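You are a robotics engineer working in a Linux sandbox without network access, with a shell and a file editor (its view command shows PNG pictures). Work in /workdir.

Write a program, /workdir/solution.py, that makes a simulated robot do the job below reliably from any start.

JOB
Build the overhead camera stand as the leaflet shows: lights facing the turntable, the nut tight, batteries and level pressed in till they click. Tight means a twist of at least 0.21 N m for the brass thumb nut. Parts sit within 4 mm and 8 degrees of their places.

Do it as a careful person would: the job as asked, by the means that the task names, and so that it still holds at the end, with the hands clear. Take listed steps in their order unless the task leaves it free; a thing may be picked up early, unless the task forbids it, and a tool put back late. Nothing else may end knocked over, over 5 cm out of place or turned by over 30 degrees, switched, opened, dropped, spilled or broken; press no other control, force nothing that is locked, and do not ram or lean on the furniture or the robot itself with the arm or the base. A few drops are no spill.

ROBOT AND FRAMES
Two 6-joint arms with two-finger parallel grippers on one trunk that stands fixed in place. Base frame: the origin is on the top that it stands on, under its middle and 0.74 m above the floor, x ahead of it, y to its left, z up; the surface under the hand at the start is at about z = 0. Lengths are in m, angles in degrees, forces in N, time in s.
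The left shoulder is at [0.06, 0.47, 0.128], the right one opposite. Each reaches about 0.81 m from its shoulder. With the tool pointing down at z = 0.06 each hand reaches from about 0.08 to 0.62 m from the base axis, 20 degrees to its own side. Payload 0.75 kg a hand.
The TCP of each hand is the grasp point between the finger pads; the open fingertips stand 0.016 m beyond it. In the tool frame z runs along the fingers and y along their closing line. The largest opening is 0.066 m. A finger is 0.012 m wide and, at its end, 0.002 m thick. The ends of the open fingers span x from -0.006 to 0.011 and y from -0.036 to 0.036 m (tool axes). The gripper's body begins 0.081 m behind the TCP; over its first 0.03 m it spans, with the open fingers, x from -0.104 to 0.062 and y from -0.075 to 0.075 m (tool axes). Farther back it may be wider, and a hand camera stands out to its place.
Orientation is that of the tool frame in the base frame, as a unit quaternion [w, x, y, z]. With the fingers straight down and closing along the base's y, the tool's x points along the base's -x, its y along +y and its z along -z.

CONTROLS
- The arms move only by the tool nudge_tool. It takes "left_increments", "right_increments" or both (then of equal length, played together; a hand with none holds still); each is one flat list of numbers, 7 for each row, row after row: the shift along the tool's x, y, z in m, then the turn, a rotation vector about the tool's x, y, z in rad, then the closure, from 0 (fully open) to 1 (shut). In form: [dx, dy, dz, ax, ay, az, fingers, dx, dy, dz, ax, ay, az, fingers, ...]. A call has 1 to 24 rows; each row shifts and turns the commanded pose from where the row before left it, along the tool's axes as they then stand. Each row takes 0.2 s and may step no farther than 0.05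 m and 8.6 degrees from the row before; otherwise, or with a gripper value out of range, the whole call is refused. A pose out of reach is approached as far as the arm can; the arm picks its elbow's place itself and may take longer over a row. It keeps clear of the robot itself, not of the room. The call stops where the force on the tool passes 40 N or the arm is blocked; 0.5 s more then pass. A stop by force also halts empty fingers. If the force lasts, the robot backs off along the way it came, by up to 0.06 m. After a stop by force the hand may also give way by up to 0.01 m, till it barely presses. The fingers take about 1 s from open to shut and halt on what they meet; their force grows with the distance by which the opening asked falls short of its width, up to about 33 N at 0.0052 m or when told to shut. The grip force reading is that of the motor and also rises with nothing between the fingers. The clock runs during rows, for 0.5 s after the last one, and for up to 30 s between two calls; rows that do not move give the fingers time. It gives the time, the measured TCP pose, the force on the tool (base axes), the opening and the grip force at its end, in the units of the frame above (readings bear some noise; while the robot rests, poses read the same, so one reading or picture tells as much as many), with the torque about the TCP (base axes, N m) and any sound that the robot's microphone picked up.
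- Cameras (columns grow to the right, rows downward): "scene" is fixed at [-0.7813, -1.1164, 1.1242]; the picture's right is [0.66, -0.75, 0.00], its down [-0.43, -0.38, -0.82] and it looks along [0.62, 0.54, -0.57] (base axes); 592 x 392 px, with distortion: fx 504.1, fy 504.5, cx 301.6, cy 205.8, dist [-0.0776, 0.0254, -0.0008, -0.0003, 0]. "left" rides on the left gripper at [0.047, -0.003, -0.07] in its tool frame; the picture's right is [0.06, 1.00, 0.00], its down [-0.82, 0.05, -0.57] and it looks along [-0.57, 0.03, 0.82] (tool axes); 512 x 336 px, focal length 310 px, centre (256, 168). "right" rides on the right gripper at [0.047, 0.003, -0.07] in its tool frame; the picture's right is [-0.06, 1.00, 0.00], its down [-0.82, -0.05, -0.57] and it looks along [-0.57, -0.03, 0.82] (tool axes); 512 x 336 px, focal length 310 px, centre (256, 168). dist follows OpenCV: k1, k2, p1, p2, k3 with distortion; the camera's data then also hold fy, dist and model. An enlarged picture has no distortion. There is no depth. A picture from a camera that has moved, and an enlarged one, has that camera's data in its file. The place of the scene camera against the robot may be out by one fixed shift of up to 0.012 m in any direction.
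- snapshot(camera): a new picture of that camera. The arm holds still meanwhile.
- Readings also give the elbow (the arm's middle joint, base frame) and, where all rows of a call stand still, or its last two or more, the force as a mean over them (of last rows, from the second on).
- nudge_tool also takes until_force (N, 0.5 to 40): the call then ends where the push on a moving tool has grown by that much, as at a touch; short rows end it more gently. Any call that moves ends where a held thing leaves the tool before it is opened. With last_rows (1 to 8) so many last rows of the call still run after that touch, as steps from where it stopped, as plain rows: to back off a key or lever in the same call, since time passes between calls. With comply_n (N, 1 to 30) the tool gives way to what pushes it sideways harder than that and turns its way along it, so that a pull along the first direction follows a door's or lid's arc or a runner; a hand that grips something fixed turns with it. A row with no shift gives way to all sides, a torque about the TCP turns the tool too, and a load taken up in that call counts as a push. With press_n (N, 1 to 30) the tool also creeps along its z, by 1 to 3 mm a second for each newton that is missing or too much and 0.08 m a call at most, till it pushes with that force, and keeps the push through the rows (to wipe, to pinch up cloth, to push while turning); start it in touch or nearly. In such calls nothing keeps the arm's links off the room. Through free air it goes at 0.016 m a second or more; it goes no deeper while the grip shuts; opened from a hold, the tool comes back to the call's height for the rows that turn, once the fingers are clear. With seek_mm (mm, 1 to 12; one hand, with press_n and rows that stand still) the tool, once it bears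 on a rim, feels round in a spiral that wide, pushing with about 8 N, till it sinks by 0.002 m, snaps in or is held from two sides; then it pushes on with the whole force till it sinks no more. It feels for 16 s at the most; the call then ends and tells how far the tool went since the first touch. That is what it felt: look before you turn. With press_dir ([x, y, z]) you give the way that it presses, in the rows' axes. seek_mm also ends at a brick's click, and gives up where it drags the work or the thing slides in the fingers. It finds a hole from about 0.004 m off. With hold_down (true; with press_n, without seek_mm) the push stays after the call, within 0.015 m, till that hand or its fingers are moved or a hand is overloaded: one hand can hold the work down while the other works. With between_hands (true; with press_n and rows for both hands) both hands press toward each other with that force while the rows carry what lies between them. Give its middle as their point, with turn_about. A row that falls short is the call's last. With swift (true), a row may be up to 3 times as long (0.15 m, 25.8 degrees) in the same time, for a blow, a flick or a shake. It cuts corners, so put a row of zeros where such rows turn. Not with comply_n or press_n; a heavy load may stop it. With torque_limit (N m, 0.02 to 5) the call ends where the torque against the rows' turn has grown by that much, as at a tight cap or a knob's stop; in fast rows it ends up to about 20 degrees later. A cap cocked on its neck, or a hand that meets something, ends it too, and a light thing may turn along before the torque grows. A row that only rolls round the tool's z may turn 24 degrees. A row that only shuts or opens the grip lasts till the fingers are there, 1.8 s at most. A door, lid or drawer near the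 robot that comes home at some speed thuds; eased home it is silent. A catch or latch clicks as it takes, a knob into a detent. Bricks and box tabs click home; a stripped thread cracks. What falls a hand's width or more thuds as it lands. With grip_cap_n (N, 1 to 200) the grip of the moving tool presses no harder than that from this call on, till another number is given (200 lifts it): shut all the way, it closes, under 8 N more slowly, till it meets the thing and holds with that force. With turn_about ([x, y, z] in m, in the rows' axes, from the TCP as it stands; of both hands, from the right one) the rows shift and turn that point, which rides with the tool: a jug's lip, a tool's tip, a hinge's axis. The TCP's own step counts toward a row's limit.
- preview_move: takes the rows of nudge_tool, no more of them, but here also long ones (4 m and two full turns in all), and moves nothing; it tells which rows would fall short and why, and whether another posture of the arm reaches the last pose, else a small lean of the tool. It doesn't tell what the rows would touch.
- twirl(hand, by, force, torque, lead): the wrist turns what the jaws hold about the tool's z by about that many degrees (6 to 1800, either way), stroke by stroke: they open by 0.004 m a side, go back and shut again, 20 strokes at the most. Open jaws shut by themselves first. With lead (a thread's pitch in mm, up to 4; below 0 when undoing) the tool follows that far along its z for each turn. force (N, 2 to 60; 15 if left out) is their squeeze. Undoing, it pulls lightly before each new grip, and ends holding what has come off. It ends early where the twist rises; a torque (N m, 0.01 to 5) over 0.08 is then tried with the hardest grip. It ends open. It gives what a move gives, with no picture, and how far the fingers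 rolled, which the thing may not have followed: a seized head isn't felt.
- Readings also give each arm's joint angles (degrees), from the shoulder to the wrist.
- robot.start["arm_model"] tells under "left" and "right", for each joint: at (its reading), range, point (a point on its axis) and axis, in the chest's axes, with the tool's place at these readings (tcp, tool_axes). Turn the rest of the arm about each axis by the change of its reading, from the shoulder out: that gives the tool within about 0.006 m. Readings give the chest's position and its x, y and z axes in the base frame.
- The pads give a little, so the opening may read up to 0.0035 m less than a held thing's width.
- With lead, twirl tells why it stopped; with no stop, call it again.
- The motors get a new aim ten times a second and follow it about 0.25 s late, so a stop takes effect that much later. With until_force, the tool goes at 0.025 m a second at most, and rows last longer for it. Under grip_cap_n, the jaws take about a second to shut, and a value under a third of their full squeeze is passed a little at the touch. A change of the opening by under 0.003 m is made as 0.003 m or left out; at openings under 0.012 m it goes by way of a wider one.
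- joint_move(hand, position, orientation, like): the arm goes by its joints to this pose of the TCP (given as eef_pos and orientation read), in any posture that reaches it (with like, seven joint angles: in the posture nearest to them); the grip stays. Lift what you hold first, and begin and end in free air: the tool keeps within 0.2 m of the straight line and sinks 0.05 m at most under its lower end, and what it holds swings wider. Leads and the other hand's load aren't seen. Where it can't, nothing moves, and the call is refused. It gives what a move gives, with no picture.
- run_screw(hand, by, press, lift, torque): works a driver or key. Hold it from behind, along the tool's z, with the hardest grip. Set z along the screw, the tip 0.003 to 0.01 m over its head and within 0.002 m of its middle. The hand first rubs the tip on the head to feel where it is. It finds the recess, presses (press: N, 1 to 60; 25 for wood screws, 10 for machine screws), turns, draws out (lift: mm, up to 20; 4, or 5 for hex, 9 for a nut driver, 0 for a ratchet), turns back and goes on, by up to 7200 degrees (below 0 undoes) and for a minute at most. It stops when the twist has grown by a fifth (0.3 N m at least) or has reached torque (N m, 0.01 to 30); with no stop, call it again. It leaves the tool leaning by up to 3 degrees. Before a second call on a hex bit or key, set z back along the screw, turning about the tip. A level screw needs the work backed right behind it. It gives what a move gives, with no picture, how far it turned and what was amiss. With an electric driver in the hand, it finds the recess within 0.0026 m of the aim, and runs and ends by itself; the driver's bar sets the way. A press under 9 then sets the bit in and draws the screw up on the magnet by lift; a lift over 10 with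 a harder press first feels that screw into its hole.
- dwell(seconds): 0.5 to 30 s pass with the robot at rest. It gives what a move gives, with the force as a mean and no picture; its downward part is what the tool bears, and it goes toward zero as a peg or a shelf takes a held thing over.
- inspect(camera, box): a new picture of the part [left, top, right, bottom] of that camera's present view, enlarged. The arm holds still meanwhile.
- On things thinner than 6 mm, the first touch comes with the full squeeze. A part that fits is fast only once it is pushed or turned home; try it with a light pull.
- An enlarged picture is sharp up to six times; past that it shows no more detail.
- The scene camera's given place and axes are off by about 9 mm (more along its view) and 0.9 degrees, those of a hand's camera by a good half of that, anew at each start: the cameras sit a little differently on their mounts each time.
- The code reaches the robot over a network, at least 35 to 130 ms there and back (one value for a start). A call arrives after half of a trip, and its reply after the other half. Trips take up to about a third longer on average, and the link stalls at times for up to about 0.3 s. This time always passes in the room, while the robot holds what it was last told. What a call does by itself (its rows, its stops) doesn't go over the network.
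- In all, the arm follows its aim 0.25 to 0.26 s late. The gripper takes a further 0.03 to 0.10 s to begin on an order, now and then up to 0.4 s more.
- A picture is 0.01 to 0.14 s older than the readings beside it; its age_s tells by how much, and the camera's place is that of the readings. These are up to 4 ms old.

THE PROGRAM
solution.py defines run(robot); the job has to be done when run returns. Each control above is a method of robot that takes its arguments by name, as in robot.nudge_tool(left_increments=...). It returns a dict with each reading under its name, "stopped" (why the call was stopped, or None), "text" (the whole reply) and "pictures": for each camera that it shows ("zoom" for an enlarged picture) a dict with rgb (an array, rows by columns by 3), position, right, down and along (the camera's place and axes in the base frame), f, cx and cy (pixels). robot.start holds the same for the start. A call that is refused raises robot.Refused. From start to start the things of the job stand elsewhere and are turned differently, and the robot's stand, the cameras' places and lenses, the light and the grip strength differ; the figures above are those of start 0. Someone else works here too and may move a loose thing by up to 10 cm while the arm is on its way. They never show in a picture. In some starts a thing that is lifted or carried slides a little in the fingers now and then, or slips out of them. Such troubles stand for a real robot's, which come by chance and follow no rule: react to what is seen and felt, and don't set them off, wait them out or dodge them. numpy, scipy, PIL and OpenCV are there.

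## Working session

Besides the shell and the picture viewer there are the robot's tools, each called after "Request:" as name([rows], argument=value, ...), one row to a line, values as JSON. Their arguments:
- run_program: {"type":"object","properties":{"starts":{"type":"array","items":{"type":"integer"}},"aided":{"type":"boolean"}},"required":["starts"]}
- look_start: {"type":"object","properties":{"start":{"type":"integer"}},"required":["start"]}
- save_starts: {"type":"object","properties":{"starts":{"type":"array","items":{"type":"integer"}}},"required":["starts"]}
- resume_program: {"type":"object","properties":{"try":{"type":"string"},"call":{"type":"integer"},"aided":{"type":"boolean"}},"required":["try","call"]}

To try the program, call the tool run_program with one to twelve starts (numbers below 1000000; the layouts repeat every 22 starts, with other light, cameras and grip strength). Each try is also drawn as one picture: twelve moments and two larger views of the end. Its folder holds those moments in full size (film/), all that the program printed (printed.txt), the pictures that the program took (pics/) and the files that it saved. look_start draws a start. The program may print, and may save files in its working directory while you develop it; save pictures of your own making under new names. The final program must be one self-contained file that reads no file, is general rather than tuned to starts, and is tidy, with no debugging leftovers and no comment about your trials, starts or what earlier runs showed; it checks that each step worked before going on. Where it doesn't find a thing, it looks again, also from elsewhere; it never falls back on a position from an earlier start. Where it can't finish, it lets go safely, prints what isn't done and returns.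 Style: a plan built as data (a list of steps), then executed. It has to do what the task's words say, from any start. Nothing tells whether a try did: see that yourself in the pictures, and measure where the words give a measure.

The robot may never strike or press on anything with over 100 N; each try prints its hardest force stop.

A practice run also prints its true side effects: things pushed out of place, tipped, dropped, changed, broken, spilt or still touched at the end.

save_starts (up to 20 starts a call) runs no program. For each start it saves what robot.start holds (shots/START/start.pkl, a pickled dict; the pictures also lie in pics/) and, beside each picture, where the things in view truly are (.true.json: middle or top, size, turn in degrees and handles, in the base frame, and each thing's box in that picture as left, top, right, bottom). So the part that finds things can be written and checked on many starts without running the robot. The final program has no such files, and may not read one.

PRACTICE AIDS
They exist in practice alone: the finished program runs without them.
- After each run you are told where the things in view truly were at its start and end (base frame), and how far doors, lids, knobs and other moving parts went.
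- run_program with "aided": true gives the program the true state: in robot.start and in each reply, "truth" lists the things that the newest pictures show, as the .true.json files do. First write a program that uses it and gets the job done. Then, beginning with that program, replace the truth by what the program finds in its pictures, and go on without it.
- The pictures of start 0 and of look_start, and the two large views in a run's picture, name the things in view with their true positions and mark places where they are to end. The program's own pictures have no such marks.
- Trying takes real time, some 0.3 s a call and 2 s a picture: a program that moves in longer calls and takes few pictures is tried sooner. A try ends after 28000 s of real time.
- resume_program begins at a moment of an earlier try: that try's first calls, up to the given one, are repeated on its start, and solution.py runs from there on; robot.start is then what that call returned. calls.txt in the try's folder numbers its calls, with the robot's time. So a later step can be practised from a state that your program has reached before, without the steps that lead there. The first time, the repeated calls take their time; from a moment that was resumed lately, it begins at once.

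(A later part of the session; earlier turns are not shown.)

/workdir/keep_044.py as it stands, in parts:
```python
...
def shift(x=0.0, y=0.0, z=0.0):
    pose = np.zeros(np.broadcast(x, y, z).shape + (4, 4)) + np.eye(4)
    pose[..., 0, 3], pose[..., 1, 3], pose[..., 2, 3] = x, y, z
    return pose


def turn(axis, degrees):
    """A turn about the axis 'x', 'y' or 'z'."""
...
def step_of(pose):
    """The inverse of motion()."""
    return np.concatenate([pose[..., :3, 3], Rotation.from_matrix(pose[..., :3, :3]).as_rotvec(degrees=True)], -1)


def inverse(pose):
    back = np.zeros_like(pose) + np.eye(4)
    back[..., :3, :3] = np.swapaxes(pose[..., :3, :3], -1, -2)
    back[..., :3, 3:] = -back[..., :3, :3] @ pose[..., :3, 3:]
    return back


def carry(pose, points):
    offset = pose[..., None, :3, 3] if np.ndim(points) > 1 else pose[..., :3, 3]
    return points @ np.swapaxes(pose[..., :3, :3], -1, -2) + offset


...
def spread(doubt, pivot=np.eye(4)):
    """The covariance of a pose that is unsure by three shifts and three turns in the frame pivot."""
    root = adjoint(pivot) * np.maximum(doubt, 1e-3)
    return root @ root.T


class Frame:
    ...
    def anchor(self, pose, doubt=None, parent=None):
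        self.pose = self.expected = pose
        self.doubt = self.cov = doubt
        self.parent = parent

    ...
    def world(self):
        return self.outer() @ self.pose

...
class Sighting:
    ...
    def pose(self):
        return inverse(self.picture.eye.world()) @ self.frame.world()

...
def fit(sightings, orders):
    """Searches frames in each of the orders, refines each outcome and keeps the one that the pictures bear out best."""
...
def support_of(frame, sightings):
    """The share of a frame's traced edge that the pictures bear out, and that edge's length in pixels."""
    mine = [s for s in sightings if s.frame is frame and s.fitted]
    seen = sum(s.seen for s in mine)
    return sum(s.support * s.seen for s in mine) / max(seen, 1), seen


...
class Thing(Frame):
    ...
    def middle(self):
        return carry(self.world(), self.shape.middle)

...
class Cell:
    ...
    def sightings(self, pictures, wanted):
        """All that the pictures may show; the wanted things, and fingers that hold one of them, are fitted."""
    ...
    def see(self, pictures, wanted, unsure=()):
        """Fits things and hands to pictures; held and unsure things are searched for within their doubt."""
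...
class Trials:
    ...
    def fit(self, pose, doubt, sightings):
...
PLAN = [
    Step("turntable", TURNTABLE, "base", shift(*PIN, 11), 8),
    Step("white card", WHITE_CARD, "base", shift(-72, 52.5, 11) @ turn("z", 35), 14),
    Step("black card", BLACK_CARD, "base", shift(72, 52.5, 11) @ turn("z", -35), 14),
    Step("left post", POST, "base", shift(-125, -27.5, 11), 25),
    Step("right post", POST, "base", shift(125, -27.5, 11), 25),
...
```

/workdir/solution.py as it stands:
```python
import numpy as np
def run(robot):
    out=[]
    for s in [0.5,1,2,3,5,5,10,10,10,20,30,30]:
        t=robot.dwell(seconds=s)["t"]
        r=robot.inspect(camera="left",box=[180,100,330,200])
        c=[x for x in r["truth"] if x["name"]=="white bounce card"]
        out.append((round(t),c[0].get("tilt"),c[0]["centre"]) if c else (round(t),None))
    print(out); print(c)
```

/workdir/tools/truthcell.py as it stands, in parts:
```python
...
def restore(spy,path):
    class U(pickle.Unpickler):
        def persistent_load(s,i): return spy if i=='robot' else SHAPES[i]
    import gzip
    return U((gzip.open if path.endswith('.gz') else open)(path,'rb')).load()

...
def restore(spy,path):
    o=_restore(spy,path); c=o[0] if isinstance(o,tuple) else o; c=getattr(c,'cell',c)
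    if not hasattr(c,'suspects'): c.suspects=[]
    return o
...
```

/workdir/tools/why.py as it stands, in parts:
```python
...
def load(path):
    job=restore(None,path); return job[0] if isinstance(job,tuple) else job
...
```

```bash
cd /workdir && cp keep_044.py solution.py; cat > /tmp/cardhist.py <<'EOF'
import sys; sys.path.insert(0,'/workdir/tools')
from truthcell import *
import glob
def hist(run,name,lo,hi):
    out=[]
    for n in range(lo,hi+1):
        cell,pics,wanted,fresh=restore(None,f'{run}/see{n:03d}.pkl.gz')
        th=next(t for t in cell.things if t.name==name)
        if th.parent is not cell.base: continue
        cell.see(pics,wanted,fresh); P=th.pose.copy(); res=[]
        for tilt in(-6,-3,0,3,6):
            th.pose=th.expected@shift(z=6)@turn('x',tilt)@shift(z=-6); S=cell.sightings(pics,[th]); fit(S,[[]]) if False else None
            res.append(th.pose)
        th.anchor(th.expected,spread((.7,.7,.5,5,1,1)),cell.base); S=cell.see(pics,{*wanted,th},[th]); s=support_of(th,S)
        out.append('%d: %.1f (%.2f/%d)'%(n,step_of(inverse(th.expected)@th.pose)[3],*s))
    print(run,name,out)
hist('runs/039_start19','white bounce card',12,18)
hist('runs/039_start19','black bounce card',17,28)
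EOF
OMP_NUM_THREADS=1 python3 /tmp/cardhist.py; grep -n "see 1[2-7]\|see 2[3-8]" runs/039_start19/log.txt | cut -c1-20 | tr '\n' ' '
```

```text
runs/039_start19 white bounce card ['12: 0.3 (0.94/1355)', '13: 0.0 (0.00/0)', '14: 0.0 (0.00/0)', '15: 0.3 (0.82/181)', '16: -1.1 (0.78/60)', '17: -1.4 (0.80/60)', '18: 0.0 (0.00/0)']
runs/039_start19 black bounce card ['17: 0.0 (0.79/1245)', '18: 0.0 (0.00/0)', '19: 0.0 (0.00/0)', '20: 0.0 (0.00/0)', '21: 0.0 (0.00/0)', '22: 0.0 (0.00/0)', '23: 0.0 (0.00/0)', '24: 0.0 (0.00/0)', '25: 0.0 (0.00/0)', '26: 0.0 (0.00/0)', '27: 0.0 (0.00/0)', '28: 0.0 (0.00/0)']
67:   see 12 2.5s ca 75:   see 13 0.7s ra 79:   see 14 0.7s ra 85:   see 15 3.3s ba 93:   see 16 2.8s ba 97:   see 17 2.4s ba 125:   see 23 0.4s p 130:   see 24 0.3s p 135:   see 25 2.0s p 142:   see 26 2.1s p 146:   see 27 1.8s p 154:   see 28 0.8s p 656:   see 120 5.4s  660:   see 121 5.0s  664:   see 122 1.2s  678:   see 123 3.0s  681:   see 124 1.5s  682:   see 125 1.5s  683:   see 126 1.7s  684:   see 127 2.3s  685:   see 128 2.2s  686:   see 129 2.2s  687:   see 130 2.5s  688:   see 131 2.4s  689:   see 132 2.3s  
```

```bash
cd /workdir; cat > solution.py <<'EOF'
def run(robot):
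    for cam in ("scene","left","right"):
        r=robot.snapshot(camera=cam)
        print(cam,[(x["name"][:5],x.get("tilt"),x["centre"]) for x in r["truth"] if "bounce" in x["name"] or "base" in x["name"]])
EOF
sed -n 174,222p runs/039_start19/calls.txt | sed 's/ s nudge_tool/n/' | tr '\n' ';'
```

```text
174 370.5n;175 375.9n;176 376.9n;177 377.0 s inspect;178 379.1n;179 379.9n;180 381.6n;181 382.5n;182 384.6n;183 384.7 s snapshot;184 386.2n;185 389.1n;186 390.1n;187 392.5n;188 398.1n;189 398.9n;190 403.6n;191 404.4n;192 406.3n;193 407.1n;194 409.4n;195 411.9n;196 412.0 s inspect;197 416.8n;198 416.9 s inspect;199 416.9 s snapshot;200 420.8n;201 423.4n;202 424.4n;203 427.1n;204 428.1n;205 430.7n;206 431.7n;207 434.8n;208 434.9 s inspect;209 440.1n;210 440.1 s inspect;211 440.2 s snapshot;212 444.6n;213 445.6n;214 446.4n;215 447.4n;216 449.6n;217 449.7 s inspect;218 455.2n;219 455.3 s inspect;220 455.3 s snapshot;221 472.1n;222 475.9n;
```

Request:
resume_program(try="039_start19", call=205, aided=true)

```text
start 19: the program ran to its end; ended at 431 s after 3 calls; force stops 0; side effects: rig black is still touched; rig black does not stay where it was left; picture: runs/046_start19/film.png
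truly, at the start (base frame, m): stand base middle [0.321, -0.117, 0.031], turned 91.0 degrees; turntable middle [0.276, -0.38, 0.014], turned -82.0 degrees; camera column middle [0.259, 0.336, 0.1], turned -73.0 degrees; camera arm middle [0.293, 0.123, 0.009], turned -71.0 degrees; small camera middle [0.412, -0.325, 0.025], turned -111.0 degrees; light post middle [0.206, 0.32, 0.046], turned -73.0 degrees; panel light middle [0.487, 0.179, 0.025], turned -103.0 degrees; daylight diffuser middle [0.242, -0.545, 0.038], turned -87.0 degrees; light post middle [0.311, 0.352, 0.046], turned -73.0 degrees; panel light middle [0.56, 0.259, 0.025], turned -172.0 degrees; daylight diffuser middle [0.286, -0.543, 0.038], turned -87.0 degrees; white bounce card middle [0.329, -0.54, 0.049], turned -87.0 degrees; black bounce card middle [0.373, -0.537, 0.049], turned -87.0 degrees; brass thumb nut middle [0.497, -0.456, 0.008], turned 6.0 degrees; bubble level middle [0.091, -0.193, 0.008], turned -75.0 degrees; light battery middle [0.117, -0.054, 0.007], turned 46.0 degrees
truly, at the end (base frame, m): stand base middle [0.321, -0.117, 0.031], turned 91.0 degrees; turntable middle [0.348, -0.116, 0.025], turned 30.0 degrees; camera column middle [0.259, 0.336, 0.1], turned -73.0 degrees; camera arm middle [0.293, 0.123, 0.009], turned -71.0 degrees; small camera middle [0.412, -0.325, 0.025], turned -111.0 degrees; light post middle [0.206, 0.32, 0.046], turned -73.0 degrees; panel light middle [0.487, 0.179, 0.025], turned -103.0 degrees; daylight diffuser middle [0.242, -0.545, 0.038], turned -87.0 degrees; light post middle [0.311, 0.352, 0.046], turned -73.0 degrees; daylight diffuser middle [0.286, -0.542, 0.038], turned -87.0 degrees; white bounce card middle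 [0.27, -0.191, 0.054], turned 126.0 degrees; black bounce card middle [0.267, -0.046, 0.071], turned 56.0 degrees; brass thumb nut middle [0.497, -0.456, 0.008], turned 6.0 degrees; bubble level middle [0.091, -0.193, 0.008], turned -75.0 degrees; light battery middle [0.117, -0.054, 0.007], turned 46.0 degrees; camera stand leaflet middle [0.628, -0.138, 0.133], turned -91.0 degrees
scene [('stand', 0, [0.321, -0.117, 0.031]), ('white', 0, [0.27, -0.191, 0.054]), ('black', 0, [0.267, -0.046, 0.072])]
left [('stand', 0, [0.321, -0.117, 0.031]), ('white', 0, [0.27, -0.191, 0.054]), ('black', 0, [0.267, -0.046, 0.071])]
right [('stand', 0, [0.321, -0.117, 0.031]), ('white', 0, [0.27, -0.191, 0.054]), ('black', 0, [0.267, -0.046, 0.071])]
```

```bash
cd /workdir && cp keep_044.py solution.py; cat > /tmp/cardoff.py <<'EOF'
import sys,re; sys.path.insert(0,'/workdir/tools')
from truthcell import *
import glob
rows=[]
for run in sorted(glob.glob('runs/03[359]_start*'))[int(sys.argv[1])::2]:
    files=sorted(glob.glob(run+'/see*.pkl.gz'))[-12:]
    for f in files:
        try: cell,pics,wanted,fresh=restore(None,f)
        except Exception as e: break
        for th in wanted:
            if 'bounce' in th.name and th.built and np.linalg.norm(carry(inverse(pics[0].eye.world()),th.middle()))<330:
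                S=cell.see(pics,wanted,fresh)
                if support_of(th,S)[1]<900: continue
                th.anchor(th.pose,spread((2,2,1,5,2,2)),cell.base); S=cell.see(pics,wanted,[th])
                step=next(s for s in PLAN if s.kind is th.kind); off=inverse(step.seat)@th.pose
                d=carry(off,th.shape.middle)-th.shape.middle; s=step_of(off); sup=support_of(th,S)
                if abs(s[3])>5 and sup[0]>0.75: rows.append([*d,s[3],s[1],np.linalg.norm(d)])
pickle.dump(rows,open(f'/tmp/cardoff{sys.argv[1]}.pkl','wb'))
EOF
export OMP_NUM_THREADS=1; (timeout 540 python3 /tmp/cardoff.py 0 &) ; timeout 540 python3 /tmp/cardoff.py 1; sleep 20; python3 - <<'EOF'
import pickle,numpy as np
np.set_printoptions(precision=2,suppress=True,linewidth=160)
r=np.array(sum((pickle.load(open(f'/tmp/cardoff{k}.pkl','rb')) for k in(0,1)),[]))
print(len(r))
for s in(1,-1):
    q=r[r[:,3]*s>0]; print(s,len(q),'mean dx dy dz rx footy norm',q.mean(0),'sd',q.std(0))
print(np.sort(np.abs(r[:,1]))); print(np.sort(np.abs(r[:,0]))); print(np.sort(np.abs(r[:,3])))
EOF
```

```text
9
1 3 mean dx dy dz rx footy norm [ 0.01 -3.5  -0.13  5.83  0.82  3.56] sd [0.68 0.32 0.03 0.57 0.11 0.36]
-1 6 mean dx dy dz rx footy norm [-0.58  3.72 -0.18 -5.88 -0.63  3.79] sd [0.4  0.09 0.1  0.08 0.1  0.12]
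[3.05 3.56 3.7  3.71 3.71 3.73 3.73 3.79 3.86]
[0.11 0.22 0.38 0.74 0.79 0.79 0.86 0.86 0.92]
[5.03 5.76 5.79 5.87 5.9  5.96 6.   6.14 6.31]
```

```bash
cd /workdir && cmp solution.py keep_044.py && echo same && wc -l solution.py && python3 -c "import ast;ast.parse(open('solution.py').read());print('ok')" && grep -n -i -E "open\(|pickle|truth|np\.load|imread|imwrite" solution.py | head
```

```text
same
2783 solution.py
ok
1411:def in_the_open(cell, points):
1428:    heat = cv2.GaussianBlur(heat / np.sqrt(count) * in_the_open(cell, points), (0, 0),
1594:        possible = thing.kind is LEAFLET or in_the_open(self.cell, thing.middle())
1654:    hope = in_the_open(cell, points) / (1 + (np.linalg.norm((points - centre)[..., :2], axis=-1) / width) ** 4)
2541:        free = (np.minimum.accumulate(room) > min(room[0], 0) - 3) & in_the_open(cell, carry(poses, thing.shape.middle))
```

Request:
run_program(starts=[132,133,134,135,136,137,138,139,140,141], aided=false)

```text
start 132: the program ran to its end; ended at 2568 s after 1393 calls; force stops 0; side effects: none; picture: runs/047_start132/film.png
truly, at the start (base frame, m): stand base middle [0.309, -0.063, 0.031], turned -88.0 degrees; turntable middle [0.075, -0.29, 0.014], turned 117.0 degrees; camera arm middle [0.37, 0.149, 0.009], turned 93.0 degrees; small camera middle [0.487, -0.317, 0.025], turned 124.0 degrees; panel light middle [0.41, 0.427, 0.025], turned -120.0 degrees; daylight diffuser middle [0.278, -0.425, 0.038], turned -66.0 degrees; light post middle [0.31, 0.367, 0.046], turned -93.0 degrees; panel light middle [0.317, 0.243, 0.025], turned -170.0 degrees; daylight diffuser middle [0.318, -0.407, 0.038], turned -66.0 degrees; white bounce card middle [0.358, -0.389, 0.049],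 turned -66.0 degrees; black bounce card middle [0.398, -0.37, 0.049], turned -66.0 degrees; brass thumb nut middle [0.461, 0.026, 0.008], turned 109.0 degrees; bubble level middle [0.391, -0.267, 0.008], turned -7.0 degrees; light battery middle [0.298, 0.429, 0.007], turned 47.0 degrees; light battery middle [0.041, 0.144, 0.007], turned 117.0 degrees; card block middle [0.338, -0.398, 0.014], turned -66.0 degrees
truly, at the end (base frame, m): stand base middle [0.309, -0.063, 0.031], turned -88.0 degrees; turntable middle [0.281, -0.064, 0.025], turned -136.0 degrees; camera column middle [0.385, -0.061, 0.105], turned 92.0 degrees; camera arm middle [0.327, -0.064, 0.179], turned -88.0 degrees; small camera middle [0.278, -0.066, 0.185], turned 91.0 degrees; panel light middle [0.276, 0.071, 0.1], turned 2.0 degrees; daylight diffuser middle [0.287, -0.18, 0.115], turned -178.0 degrees; light post middle [0.287, -0.19, 0.051], turned -88.0 degrees; panel light middle [0.288, -0.2, 0.1], turned -178.0 degrees; daylight diffuser middle [0.278, 0.051, 0.115], turned -178.0 degrees; white bounce card middle [0.36, 0.011, 0.054], turned -53.0 degrees; black bounce card middle [0.368, -0.135, 0.053], turned 57.0 degrees; brass thumb nut middle [0.384, -0.063, 0.192], turned 118.0 degrees; bubble level middle [0.334, -0.064, 0.191], turned -158.0 degrees; light battery middle [0.275, 0.089, 0.113], turned -178.0 degrees; light battery middle [0.288, -0.218, 0.113], turned -178.0 degrees
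Trouble: the panel light is not where it was
The left battery clicked in.
The right battery clicked in.
The nut holds a twist of 0.38 N m.
The level clicked in.
The camera stand is built.

start 133: the program ran to its end; ended at 2474 s after 1354 calls; force stops 0; side effects: none; picture: runs/047_start133/film.png
truly, at the start (base frame, m): stand base middle [0.249, -0.118, 0.031], turned -158.0 degrees; turntable middle [0.4, -0.369, 0.014], turned 47.0 degrees; camera column middle [0.352, 0.288, 0.1], turned -88.0 degrees; camera arm middle [0.131, 0.128, 0.009], turned 157.0 degrees; small camera middle [0.474, -0.198, 0.025], turned -92.0 degrees; light post middle [0.297, 0.287, 0.046], turned -88.0 degrees; panel light middle [0.183, 0.306, 0.025], turned -79.0 degrees; daylight diffuser middle [0.29, -0.54, 0.038], turned -87.0 degrees; light post middle [0.407, 0.29, 0.046], turned -88.0 degrees; panel light middle [0.385, 0.157, 0.025], turned -109.0 degrees; daylight diffuser middle [0.334, -0.538, 0.038], turned -87.0 degrees; white bounce card middle [0.378, -0.536, 0.049], turned -87.0 degrees; black bounce card middle [0.422, -0.533, 0.049], turned -87.0 degrees; brass thumb nut middle [0.464, -0.106, 0.008], turned 79.0 degrees; bubble level middle [0.295, -0.38, 0.008], turned -109.0 degrees; light battery middle [0.254, 0.189, 0.007], turned 164.0 degrees
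truly, at the end (base frame, m): stand base middle [0.249, -0.118, 0.031], turned -158.0 degrees; turntable middle [0.239, -0.093, 0.025], turned 78.0 degrees; camera column middle [0.277, -0.188, 0.105], turned -68.0 degrees; camera arm middle [0.256, -0.134, 0.179], turned -159.0 degrees; small camera middle [0.239, -0.089, 0.185], turned -159.0 degrees; light post middle [0.122, -0.139, 0.051], turned 112.0 degrees; panel light middle [0.364, -0.042, 0.1], turned -68.0 degrees; light post middle [0.356, -0.045, 0.051], turned 22.0 degrees; panel light middle [0.113, -0.142, 0.1], turned 112.0 degrees; daylight diffuser middle [0.346, -0.049, 0.115], turned -68.0 degrees; white bounce card middle [0.338, -0.142, 0.053], turned 57.0 degrees; black bounce card middle [0.2, -0.193, 0.054], turned -13.0 degrees; brass thumb nut middle [0.277, -0.187, 0.192], turned -88.0 degrees; bubble level middle [0.259, -0.141, 0.191], turned 144.0 degrees; light battery middle [0.381, -0.035, 0.113], turned 112.0 degrees; card block middle [0.362, -0.536, 0.014], turned -88.0 degrees
The left battery clicked in.
The right battery clicked in.
The nut holds a twist of 0.40 N m.
The level clicked in.
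The camera stand is built.

start 134: the program ran to its end; ended at 2521 s after 1416 calls; force stops 0; side effects: none; picture: runs/047_start134/film.png
truly, at the start (base frame, m): stand base middle [0.272, -0.015, 0.031], turned -92.0 degrees; turntable middle [0.276, -0.27, 0.014], turned 178.0 degrees; camera column middle [0.361, 0.435, 0.1], turned -95.0 degrees; camera arm middle [0.298, 0.195, 0.009], turned -90.0 degrees; small camera middle [0.422, -0.426, 0.025], turned 78.0 degrees; panel light middle [0.29, 0.322, 0.025], turned 179.0 degrees; daylight diffuser middle [0.224, -0.391, 0.038], turned -87.0 degrees; light post middle [0.416, 0.43, 0.046], turned -95.0 degrees; panel light middle [0.147, 0.246, 0.025], turned -56.0 degrees; daylight diffuser middle [0.268, -0.388, 0.038], turned -87.0 degrees; white bounce card middle [0.312, -0.386, 0.049], turned -87.0 degrees; black bounce card middle [0.355, -0.384, 0.049], turned -87.0 degrees; brass thumb nut middle [0.266, -0.497, 0.008], turned -137.0 degrees; bubble level middle [0.37, -0.255, 0.008], turned -17.0 degrees; light battery middle [0.39, 0.306, 0.007], turned 79.0 degrees; light battery middle [0.551, 0.216, 0.007], turned 116.0 degrees
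truly, at the end (base frame, m): stand base middle [0.272, -0.016, 0.031], turned -92.0 degrees; turntable middle [0.244, -0.015, 0.025], turned -40.0 degrees; camera column middle [0.348, -0.018, 0.105], turned -92.0 degrees; camera arm middle [0.29, -0.017, 0.179], turned -92.0 degrees; small camera middle [0.242, -0.016, 0.185], turned -92.0 degrees; light post middle [0.248, 0.111, 0.051], turned 178.0 degrees; panel light middle [0.249, 0.121, 0.1], turned -2.0 degrees; daylight diffuser middle [0.24, -0.13, 0.115], turned -2.0 degrees; light post middle [0.241, -0.141, 0.051], turned -2.0 degrees; panel light middle [0.24, -0.15, 0.1], turned 178.0 degrees; daylight diffuser middle [0.247, 0.101, 0.115], turned -2.0 degrees; white bounce card middle [0.328, 0.055, 0.054], turned 123.0 degrees; black bounce card middle [0.318, -0.088, 0.053], turned -127.0 degrees; brass thumb nut middle [0.346, -0.019, 0.192], turned 54.0 degrees; bubble level middle [0.297, -0.017, 0.191], turned 173.0 degrees; light battery middle [0.249, 0.139, 0.113], turned -2.0 degrees
The left battery clicked in.
The right battery clicked in.
The nut holds a twist of 0.35 N m.
The level clicked in.
The camera stand is built.

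start 135: the program ran to its end; ended at 2686 s after 1481 calls; force stops 0; side effects: none; picture: runs/047_start135/film.png
truly, at the start (base frame, m): stand base middle [0.258, -0.057, 0.031], turned 19.0 degrees; turntable middle [0.179, -0.339, 0.014], turned -14.0 degrees; camera column middle [0.278, 0.339, 0.1], turned -95.0 degrees; camera arm middle [0.338, 0.17, 0.009], turned -86.0 degrees; small camera middle [0.311, -0.509, 0.025], turned 61.0 degrees; light post middle [0.223, 0.344, 0.046], turned -95.0 degrees; panel light middle [0.354, 0.427, 0.025], turned -85.0 degrees; daylight diffuser middle [0.308, -0.404, 0.038], turned -92.0 degrees; light post middle [0.332, 0.334, 0.046], turned -95.0 degrees; panel light middle [0.573, 0.234, 0.025], turned 0.0 degrees; daylight diffuser middle [0.352, -0.406, 0.038], turned -92.0 degrees; white bounce card middle [0.396, -0.407, 0.049], turned -92.0 degrees; black bounce card middle [0.439, -0.409, 0.049], turned -92.0 degrees; brass thumb nut middle [0.349, -0.288, 0.008], turned 166.0 degrees; bubble level middle [0.533, -0.307, 0.008], turned 126.0 degrees; light battery middle [0.473, 0.142, 0.007], turned -178.0 degrees
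truly, at the end (base frame, m): stand base middle [0.258, -0.057, 0.031], turned 19.0 degrees; turntable middle [0.267, -0.083, 0.025], turned -75.0 degrees; camera column middle [0.233, 0.015, 0.105], turned -161.0 degrees; camera arm middle [0.251, -0.04, 0.179], turned 18.0 degrees; small camera middle [0.265, -0.086, 0.185], turned -163.0 degrees; light post middle [0.386, -0.042, 0.051], turned 109.0 degrees; panel light middle [0.395, -0.039, 0.1], turned -71.0 degrees; daylight diffuser middle [0.376, -0.046, 0.115], turned 109.0 degrees; light post middle [0.148, -0.124, 0.051], turned 19.0 degrees; panel light middle [0.139, -0.127, 0.1], turned 109.0 degrees; daylight diffuser middle [0.157, -0.12, 0.115], turned -71.0 degrees; white bounce card middle [0.17, -0.028, 0.053], turned -126.0 degrees; black bounce card middle [0.309, 0.02, 0.053], turned 164.0 degrees; brass thumb nut middle [0.233, 0.014, 0.192], turned 70.0 degrees; bubble level middle [0.248, -0.034, 0.191], turned 136.0 degrees; light battery middle [0.121, -0.133, 0.113], turned -71.0 degrees
Trouble: the right arm was stopped (stopped in row 4 (right hand): the held thing left the tool; the commanded pose is now the measured one)
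The left battery clicked in.
The right battery clicked in.
The nut holds a twist of 0.42 N m.
The level clicked in.
The camera stand is built.

start 136: the program ran to its end; ended at 2438 s after 1343 calls; force stops 0; side effects: none; picture: runs/047_start136/film.png
truly, at the start (base frame, m): stand base middle [0.318, 0.18, 0.031], turned -90.0 degrees; turntable middle [0.196, -0.046, 0.014], turned -177.0 degrees; camera column middle [0.225, 0.619, 0.1], turned -91.0 degrees; camera arm middle [0.306, 0.412, 0.009], turned -99.0 degrees; small camera middle [0.477, 0.078, 0.025], turned -170.0 degrees; light post middle [0.17, 0.62, 0.046], turned -91.0 degrees; panel light middle [0.403, 0.601, 0.025], turned -22.0 degrees; light post middle [0.28, 0.618, 0.046], turned -91.0 degrees; panel light middle [0.417, 0.505, 0.025], turned 166.0 degrees; daylight diffuser middle [0.309, -0.223, 0.038], turned -79.0 degrees; white bounce card middle [0.352, -0.214, 0.049], turned -79.0 degrees; black bounce card middle [0.395, -0.206, 0.049], turned -79.0 degrees; brass thumb nut middle [0.537, -0.078, 0.008], turned -84.0 degrees; bubble level middle [0.5, -0.199, 0.008], turned -41.0 degrees; light battery middle [0.211, 0.514, 0.007], turned -177.0 degrees; light battery middle [0.056, 0.302, 0.007], turned 100.0 degrees
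truly, at the end (base frame, m): stand base middle [0.318, 0.18, 0.031], turned -90.0 degrees; turntable middle [0.29, 0.18, 0.025], turned -20.0 degrees; camera column middle [0.394, 0.18, 0.105], turned 180.0 degrees; camera arm middle [0.336, 0.181, 0.179], turned -91.0 degrees; small camera middle [0.288, 0.182, 0.185], turned 88.0 degrees; light post middle [0.29, 0.306, 0.051], turned 0.0 degrees; panel light middle [0.29, 0.315, 0.1], turned 0.0 degrees; daylight diffuser middle [0.29, 0.064, 0.115], turned 0.0 degrees; light post middle [0.29, 0.054, 0.051], turned 90.0 degrees; panel light middle [0.29, 0.045, 0.1], turned 180.0 degrees; daylight diffuser middle [0.291, 0.296, 0.115], turned 0.0 degrees; white bounce card middle [0.371, 0.251, 0.054], turned -55.0 degrees; black bounce card middle [0.371, 0.108, 0.054], turned -125.0 degrees; brass thumb nut middle [0.392, 0.181, 0.192], turned 98.0 degrees; bubble level middle [0.342, 0.181, 0.191], turned -19.0 degrees; light battery middle [0.29, 0.334, 0.113], turned 180.0 degrees
The left battery clicked in.
The right battery clicked in.
The nut holds a twist of 0.35 N m.
The level clicked in.
The camera stand is built.

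start 137: the program ran to its end; ended at 2498 s after 1369 calls; force stops 0; side effects: none; picture: runs/047_start137/film.png
truly, at the start (base frame, m): stand base middle [0.333, 0.038, 0.031], turned 87.0 degrees; turntable middle [0.216, -0.233, 0.014], turned -100.0 degrees; camera column middle [0.397, 0.474, 0.1], turned -79.0 degrees; camera arm middle [-0.01, 0.159, 0.009], turned 154.0 degrees; small camera middle [0.102, -0.213, 0.025], turned -70.0 degrees; light post middle [0.343, 0.464, 0.046], turned -79.0 degrees; panel light middle [0.156, -0.038, 0.025], turned -127.0 degrees; daylight diffuser middle [0.255, -0.364, 0.038], turned -102.0 degrees; light post middle [0.451, 0.485, 0.046], turned -79.0 degrees; panel light middle [0.473, 0.373, 0.025], turned -130.0 degrees; daylight diffuser middle [0.298, -0.373, 0.038], turned -102.0 degrees; white bounce card middle [0.341, -0.382, 0.049], turned -102.0 degrees; black bounce card middle [0.384, -0.391, 0.049], turned -102.0 degrees; brass thumb nut middle [0.376, -0.204, 0.008], turned 90.0 degrees; bubble level middle [0.503, -0.254, 0.008], turned -133.0 degrees; light battery middle [0.125, 0.074, 0.007], turned -41.0 degrees
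truly, at the end (base frame, m): stand base middle [0.333, 0.038, 0.031], turned 87.0 degrees; turntable middle [0.361, 0.037, 0.025], turned 83.0 degrees; camera column middle [0.257, 0.044, 0.105], turned 177.0 degrees; camera arm middle [0.315, 0.041, 0.179], turned 86.0 degrees; small camera middle [0.364, 0.036, 0.185], turned 85.0 degrees; light post middle [0.353, -0.089, 0.051], turned -93.0 degrees; panel light middle [0.353, -0.099, 0.1], turned 177.0 degrees; daylight diffuser middle [0.367, 0.152, 0.115], turned 177.0 degrees; panel light middle [0.369, 0.172, 0.1], turned -3.0 degrees; daylight diffuser middle [0.354, -0.079, 0.115], turned -3.0 degrees; white bounce card middle [0.274, -0.033, 0.053], turned 122.0 degrees; black bounce card middle [0.288, 0.112, 0.053], turned 52.0 degrees; brass thumb nut middle [0.259, 0.045, 0.192], turned 4.0 degrees; bubble level middle [0.308, 0.041, 0.191], turned 161.0 degrees; light battery middle [0.352, -0.117, 0.113], turned 177.0 degrees; light battery middle [0.37, 0.19, 0.113], turned 177.0 degrees
Trouble: the panel light is not where it was
The left battery clicked in.
The right battery clicked in.
The nut holds a twist of 0.38 N m.
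The level clicked in.
The camera stand is built.

start 138: the program ran to its end; ended at 2651 s after 1483 calls; force stops 0; side effects: none; picture: runs/047_start138/film.png
truly, at the start (base frame, m): stand base middle [0.312, -0.019, 0.031], turned -90.0 degrees; turntable middle [0.134, -0.255, 0.014], turned 105.0 degrees; camera column middle [0.261, 0.434, 0.1], turned -101.0 degrees; camera arm middle [0.091, 0.234, 0.009], turned 154.0 degrees; small camera middle [0.469, -0.005, 0.025], turned -158.0 degrees; light post middle [0.207, 0.445, 0.046], turned -101.0 degrees; panel light middle [0.229, 0.254, 0.025], turned -39.0 degrees; daylight diffuser middle [0.303, -0.427, 0.038], turned -78.0 degrees; light post middle [0.315, 0.423, 0.046], turned -101.0 degrees; panel light middle [0.47, 0.321, 0.025], turned -150.0 degrees; daylight diffuser middle [0.346, -0.418, 0.038], turned -78.0 degrees; white bounce card middle [0.389, -0.409, 0.049], turned -78.0 degrees; black bounce card middle [0.433, -0.399, 0.049], turned -78.0 degrees; brass thumb nut middle [0.169, -0.068, 0.008], turned 126.0 degrees; bubble level middle [0.238, -0.248, 0.008], turned -8.0 degrees; light battery middle [0.43, 0.211, 0.007], turned -10.0 degrees
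truly, at the end (base frame, m): stand base middle [0.312, -0.019, 0.031], turned -90.0 degrees; turntable middle [0.284, -0.019, 0.025], turned -138.0 degrees; camera column middle [0.388, -0.019, 0.105], turned 90.0 degrees; camera arm middle [0.33, -0.018, 0.179], turned -91.0 degrees; small camera middle [0.282, -0.018, 0.185], turned 88.0 degrees; light post middle [0.284, 0.107, 0.051], turned 0.0 degrees; panel light middle [0.284, -0.154, 0.1], turned -180.0 degrees; daylight diffuser middle [0.284, -0.135, 0.115], turned 0.0 degrees; light post middle [0.284, -0.145, 0.051], turned 0.0 degrees; panel light middle [0.284, 0.116, 0.1], turned 0.0 degrees; daylight diffuser middle [0.285, 0.097, 0.115], turned 0.0 degrees; white bounce card middle [0.367, 0.056, 0.053], turned 125.0 degrees; black bounce card middle [0.368, -0.092, 0.053], turned 55.0 degrees; brass thumb nut middle [0.386, -0.019, 0.192], turned 172.0 degrees; bubble level middle [0.336, -0.019, 0.191], turned -45.0 degrees; light battery middle [0.284, -0.173, 0.113], turned 0.0 degrees
The left battery clicked in.
The right battery clicked in.
The nut holds a twist of 0.47 N m.
The level clicked in.
The camera stand is built.

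start 139: the program ran to its end; ended at 2588 s after 1459 calls; force stops 0; side effects: none; picture: runs/047_start139/film.png
truly, at the start (base frame, m): stand base middle [0.339, 0.047, 0.031], turned -77.0 degrees; turntable middle [0.271, -0.226, 0.014], turned -86.0 degrees; camera column middle [0.257, 0.477, 0.1], turned -93.0 degrees; camera arm middle [0.214, 0.299, 0.009], turned -89.0 degrees; small camera middle [0.408, -0.22, 0.025], turned -19.0 degrees; light post middle [0.202, 0.48, 0.046], turned -93.0 degrees; panel light middle [0.332, 0.587, 0.025], turned -94.0 degrees; daylight diffuser middle [0.21, -0.376, 0.038], turned -78.0 degrees; light post middle [0.312, 0.474, 0.046], turned -93.0 degrees; panel light middle [0.457, 0.298, 0.025], turned -109.0 degrees; daylight diffuser middle [0.253, -0.367, 0.038], turned -78.0 degrees; white bounce card middle [0.296, -0.358, 0.049], turned -78.0 degrees; black bounce card middle [0.339, -0.348, 0.049], turned -78.0 degrees; brass thumb nut middle [0.1, -0.272, 0.008], turned 157.0 degrees; bubble level middle [0.405, -0.301, 0.008], turned -1.0 degrees; light battery middle [0.516, 0.448, 0.007], turned -168.0 degrees
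truly, at the end (base frame, m): stand base middle [0.339, 0.047, 0.031], turned -77.0 degrees; turntable middle [0.312, 0.041, 0.025], turned 103.0 degrees; camera column middle [0.413, 0.065, 0.105], turned 103.0 degrees; camera arm middle [0.355, 0.055, 0.179], turned -80.0 degrees; small camera middle [0.308, 0.047, 0.185], turned -79.0 degrees; light post middle [0.283, 0.163, 0.051], turned 13.0 degrees; panel light middle [0.281, 0.172, 0.1], turned 13.0 degrees; daylight diffuser middle [0.339, -0.072, 0.115], turned 13.0 degrees; light post middle [0.34, -0.082, 0.051], turned 13.0 degrees; panel light middle [0.343, -0.091, 0.1], turned -167.0 degrees; daylight diffuser middle [0.285, 0.153, 0.115], turned -167.0 degrees; white bounce card middle [0.376, 0.131, 0.053], turned -42.0 degrees; black bounce card middle [0.407, -0.011, 0.054], turned 68.0 degrees; brass thumb nut middle [0.411, 0.065, 0.192], turned 28.0 degrees; bubble level middle [0.362, 0.056, 0.191], turned -89.0 degrees; light battery middle [0.277, 0.19, 0.113], turned -167.0 degrees
The left battery clicked in.
The right battery clicked in.
The nut holds a twist of 0.35 N m.
The level clicked in.
The camera stand is built.

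start 140: the program ran to its end; ended at 2595 s after 1435 calls; force stops 0; side effects: none; picture: runs/047_start140/film.png
truly, at the start (base frame, m): stand base middle [0.301, 0.082, 0.031], turned -90.0 degrees; turntable middle [0.184, -0.179, 0.014], turned -121.0 degrees; camera column middle [0.325, 0.53, 0.1], turned -80.0 degrees; camera arm middle [0.173, 0.291, 0.009], turned -90.0 degrees; small camera middle [0.451, -0.115, 0.025], turned -108.0 degrees; light post middle [0.271, 0.521, 0.046], turned -80.0 degrees; panel light middle [0.469, 0.254, 0.025], turned 177.0 degrees; daylight diffuser middle [0.332, -0.354, 0.038], turned -69.0 degrees; light post middle [0.38, 0.54, 0.046], turned -80.0 degrees; panel light middle [0.353, 0.392, 0.025], turned 145.0 degrees; daylight diffuser middle [0.374, -0.339, 0.038], turned -69.0 degrees; white bounce card middle [0.415, -0.323, 0.049], turned -69.0 degrees; black bounce card middle [0.456, -0.307, 0.049], turned -69.0 degrees; brass thumb nut middle [0.163, 0.184, 0.008], turned 129.0 degrees; bubble level middle [0.443, 0.016, 0.008], turned -21.0 degrees; light battery middle [0.51, 0.403, 0.007], turned -124.0 degrees
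truly, at the end (base frame, m): stand base middle [0.301, 0.082, 0.031], turned -90.0 degrees; turntable middle [0.273, 0.083, 0.025], turned 66.0 degrees; camera column middle [0.377, 0.083, 0.105], turned -180.0 degrees; camera arm middle [0.319, 0.084, 0.179], turned -91.0 degrees; small camera middle [0.271, 0.085, 0.185], turned -92.0 degrees; light post middle [0.274, -0.044, 0.051], turned -90.0 degrees; panel light middle [0.274, -0.053, 0.1], turned -180.0 degrees; daylight diffuser middle [0.274, -0.033, 0.115], turned 0.0 degrees; light post middle [0.274, 0.208, 0.051], turned -90.0 degrees; panel light middle [0.273, 0.218, 0.1], turned 0.0 degrees; daylight diffuser middle [0.274, 0.198, 0.115], turned -180.0 degrees; white bounce card middle [0.353, 0.155, 0.054], turned 125.0 degrees; black bounce card middle [0.357, 0.008, 0.053], turned -125.0 degrees; brass thumb nut middle [0.376, 0.083, 0.192], turned 24.0 degrees; bubble level middle [0.326, 0.084, 0.191], turned -20.0 degrees; light battery middle [0.273, 0.236, 0.113], turned 0.0 degrees
The left battery clicked in.
The right battery clicked in.
The nut holds a twist of 0.39 N m.
The level clicked in.
The camera stand is built.

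start 141: the program ran to its end; ended at 2616 s after 1491 calls; force stops 0; side effects: none; picture: runs/047_start141/film.png
truly, at the start (base frame, m): stand base middle [0.303, -0.024, 0.031], turned -84.0 degrees; turntable middle [0.175, -0.295, 0.014], turned -73.0 degrees; camera column middle [0.337, 0.416, 0.1], turned -98.0 degrees; camera arm middle [0.339, 0.229, 0.009], turned -91.0 degrees; small camera middle [0.462, -0.142, 0.025], turned -82.0 degrees; light post middle [0.282, 0.425, 0.046], turned -98.0 degrees; panel light middle [0.537, 0.253, 0.025], turned -109.0 degrees; daylight diffuser middle [0.198, -0.434, 0.038], turned -91.0 degrees; light post middle [0.391, 0.408, 0.046], turned -98.0 degrees; panel light middle [0.508, 0.361, 0.025], turned 99.0 degrees; daylight diffuser middle [0.242, -0.434, 0.038], turned -91.0 degrees; white bounce card middle [0.286, -0.435, 0.049], turned -91.0 degrees; black bounce card middle [0.33, -0.435, 0.049], turned -91.0 degrees; brass thumb nut middle [0.121, -0.061, 0.008], turned -50.0 degrees; bubble level middle [0.415, -0.39, 0.008], turned -54.0 degrees; light battery middle [0.148, 0.315, 0.007], turned -71.0 degrees
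truly, at the end (base frame, m): stand base middle [0.303, -0.024, 0.031], turned -84.0 degrees; turntable middle [0.275, -0.028, 0.025], turned 166.0 degrees; camera column middle [0.379, -0.016, 0.105], turned -84.0 degrees; camera arm middle [0.321, -0.023, 0.179], turned -84.0 degrees; small camera middle [0.273, -0.028, 0.185], turned -85.0 degrees; light post middle [0.262, 0.098, 0.051], turned -174.0 degrees; panel light middle [0.29, -0.162, 0.1], turned -174.0 degrees; daylight diffuser middle [0.262, 0.087, 0.115], turned 6.0 degrees; light post middle [0.29, -0.153, 0.051], turned 6.0 degrees; panel light middle [0.261, 0.107, 0.1], turned 6.0 degrees; daylight diffuser middle [0.288, -0.142, 0.115], turned 6.0 degrees; white bounce card middle [0.347, 0.052, 0.054], turned 132.0 degrees; black bounce card middle [0.363, -0.089, 0.054], turned -118.0 degrees; brass thumb nut middle [0.377, -0.017, 0.192], turned 133.0 degrees; bubble level middle [0.328, -0.022, 0.191], turned 99.0 degrees; light battery middle [0.259, 0.126, 0.113], turned -174.0 degrees
The left battery clicked in.
The right battery clicked in.
Trouble: the camera arm is not where it was
Trouble: the right arm can't reach there
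The nut holds a twist of 0.34 N m.
The level clicked in.
The camera stand is built.
```

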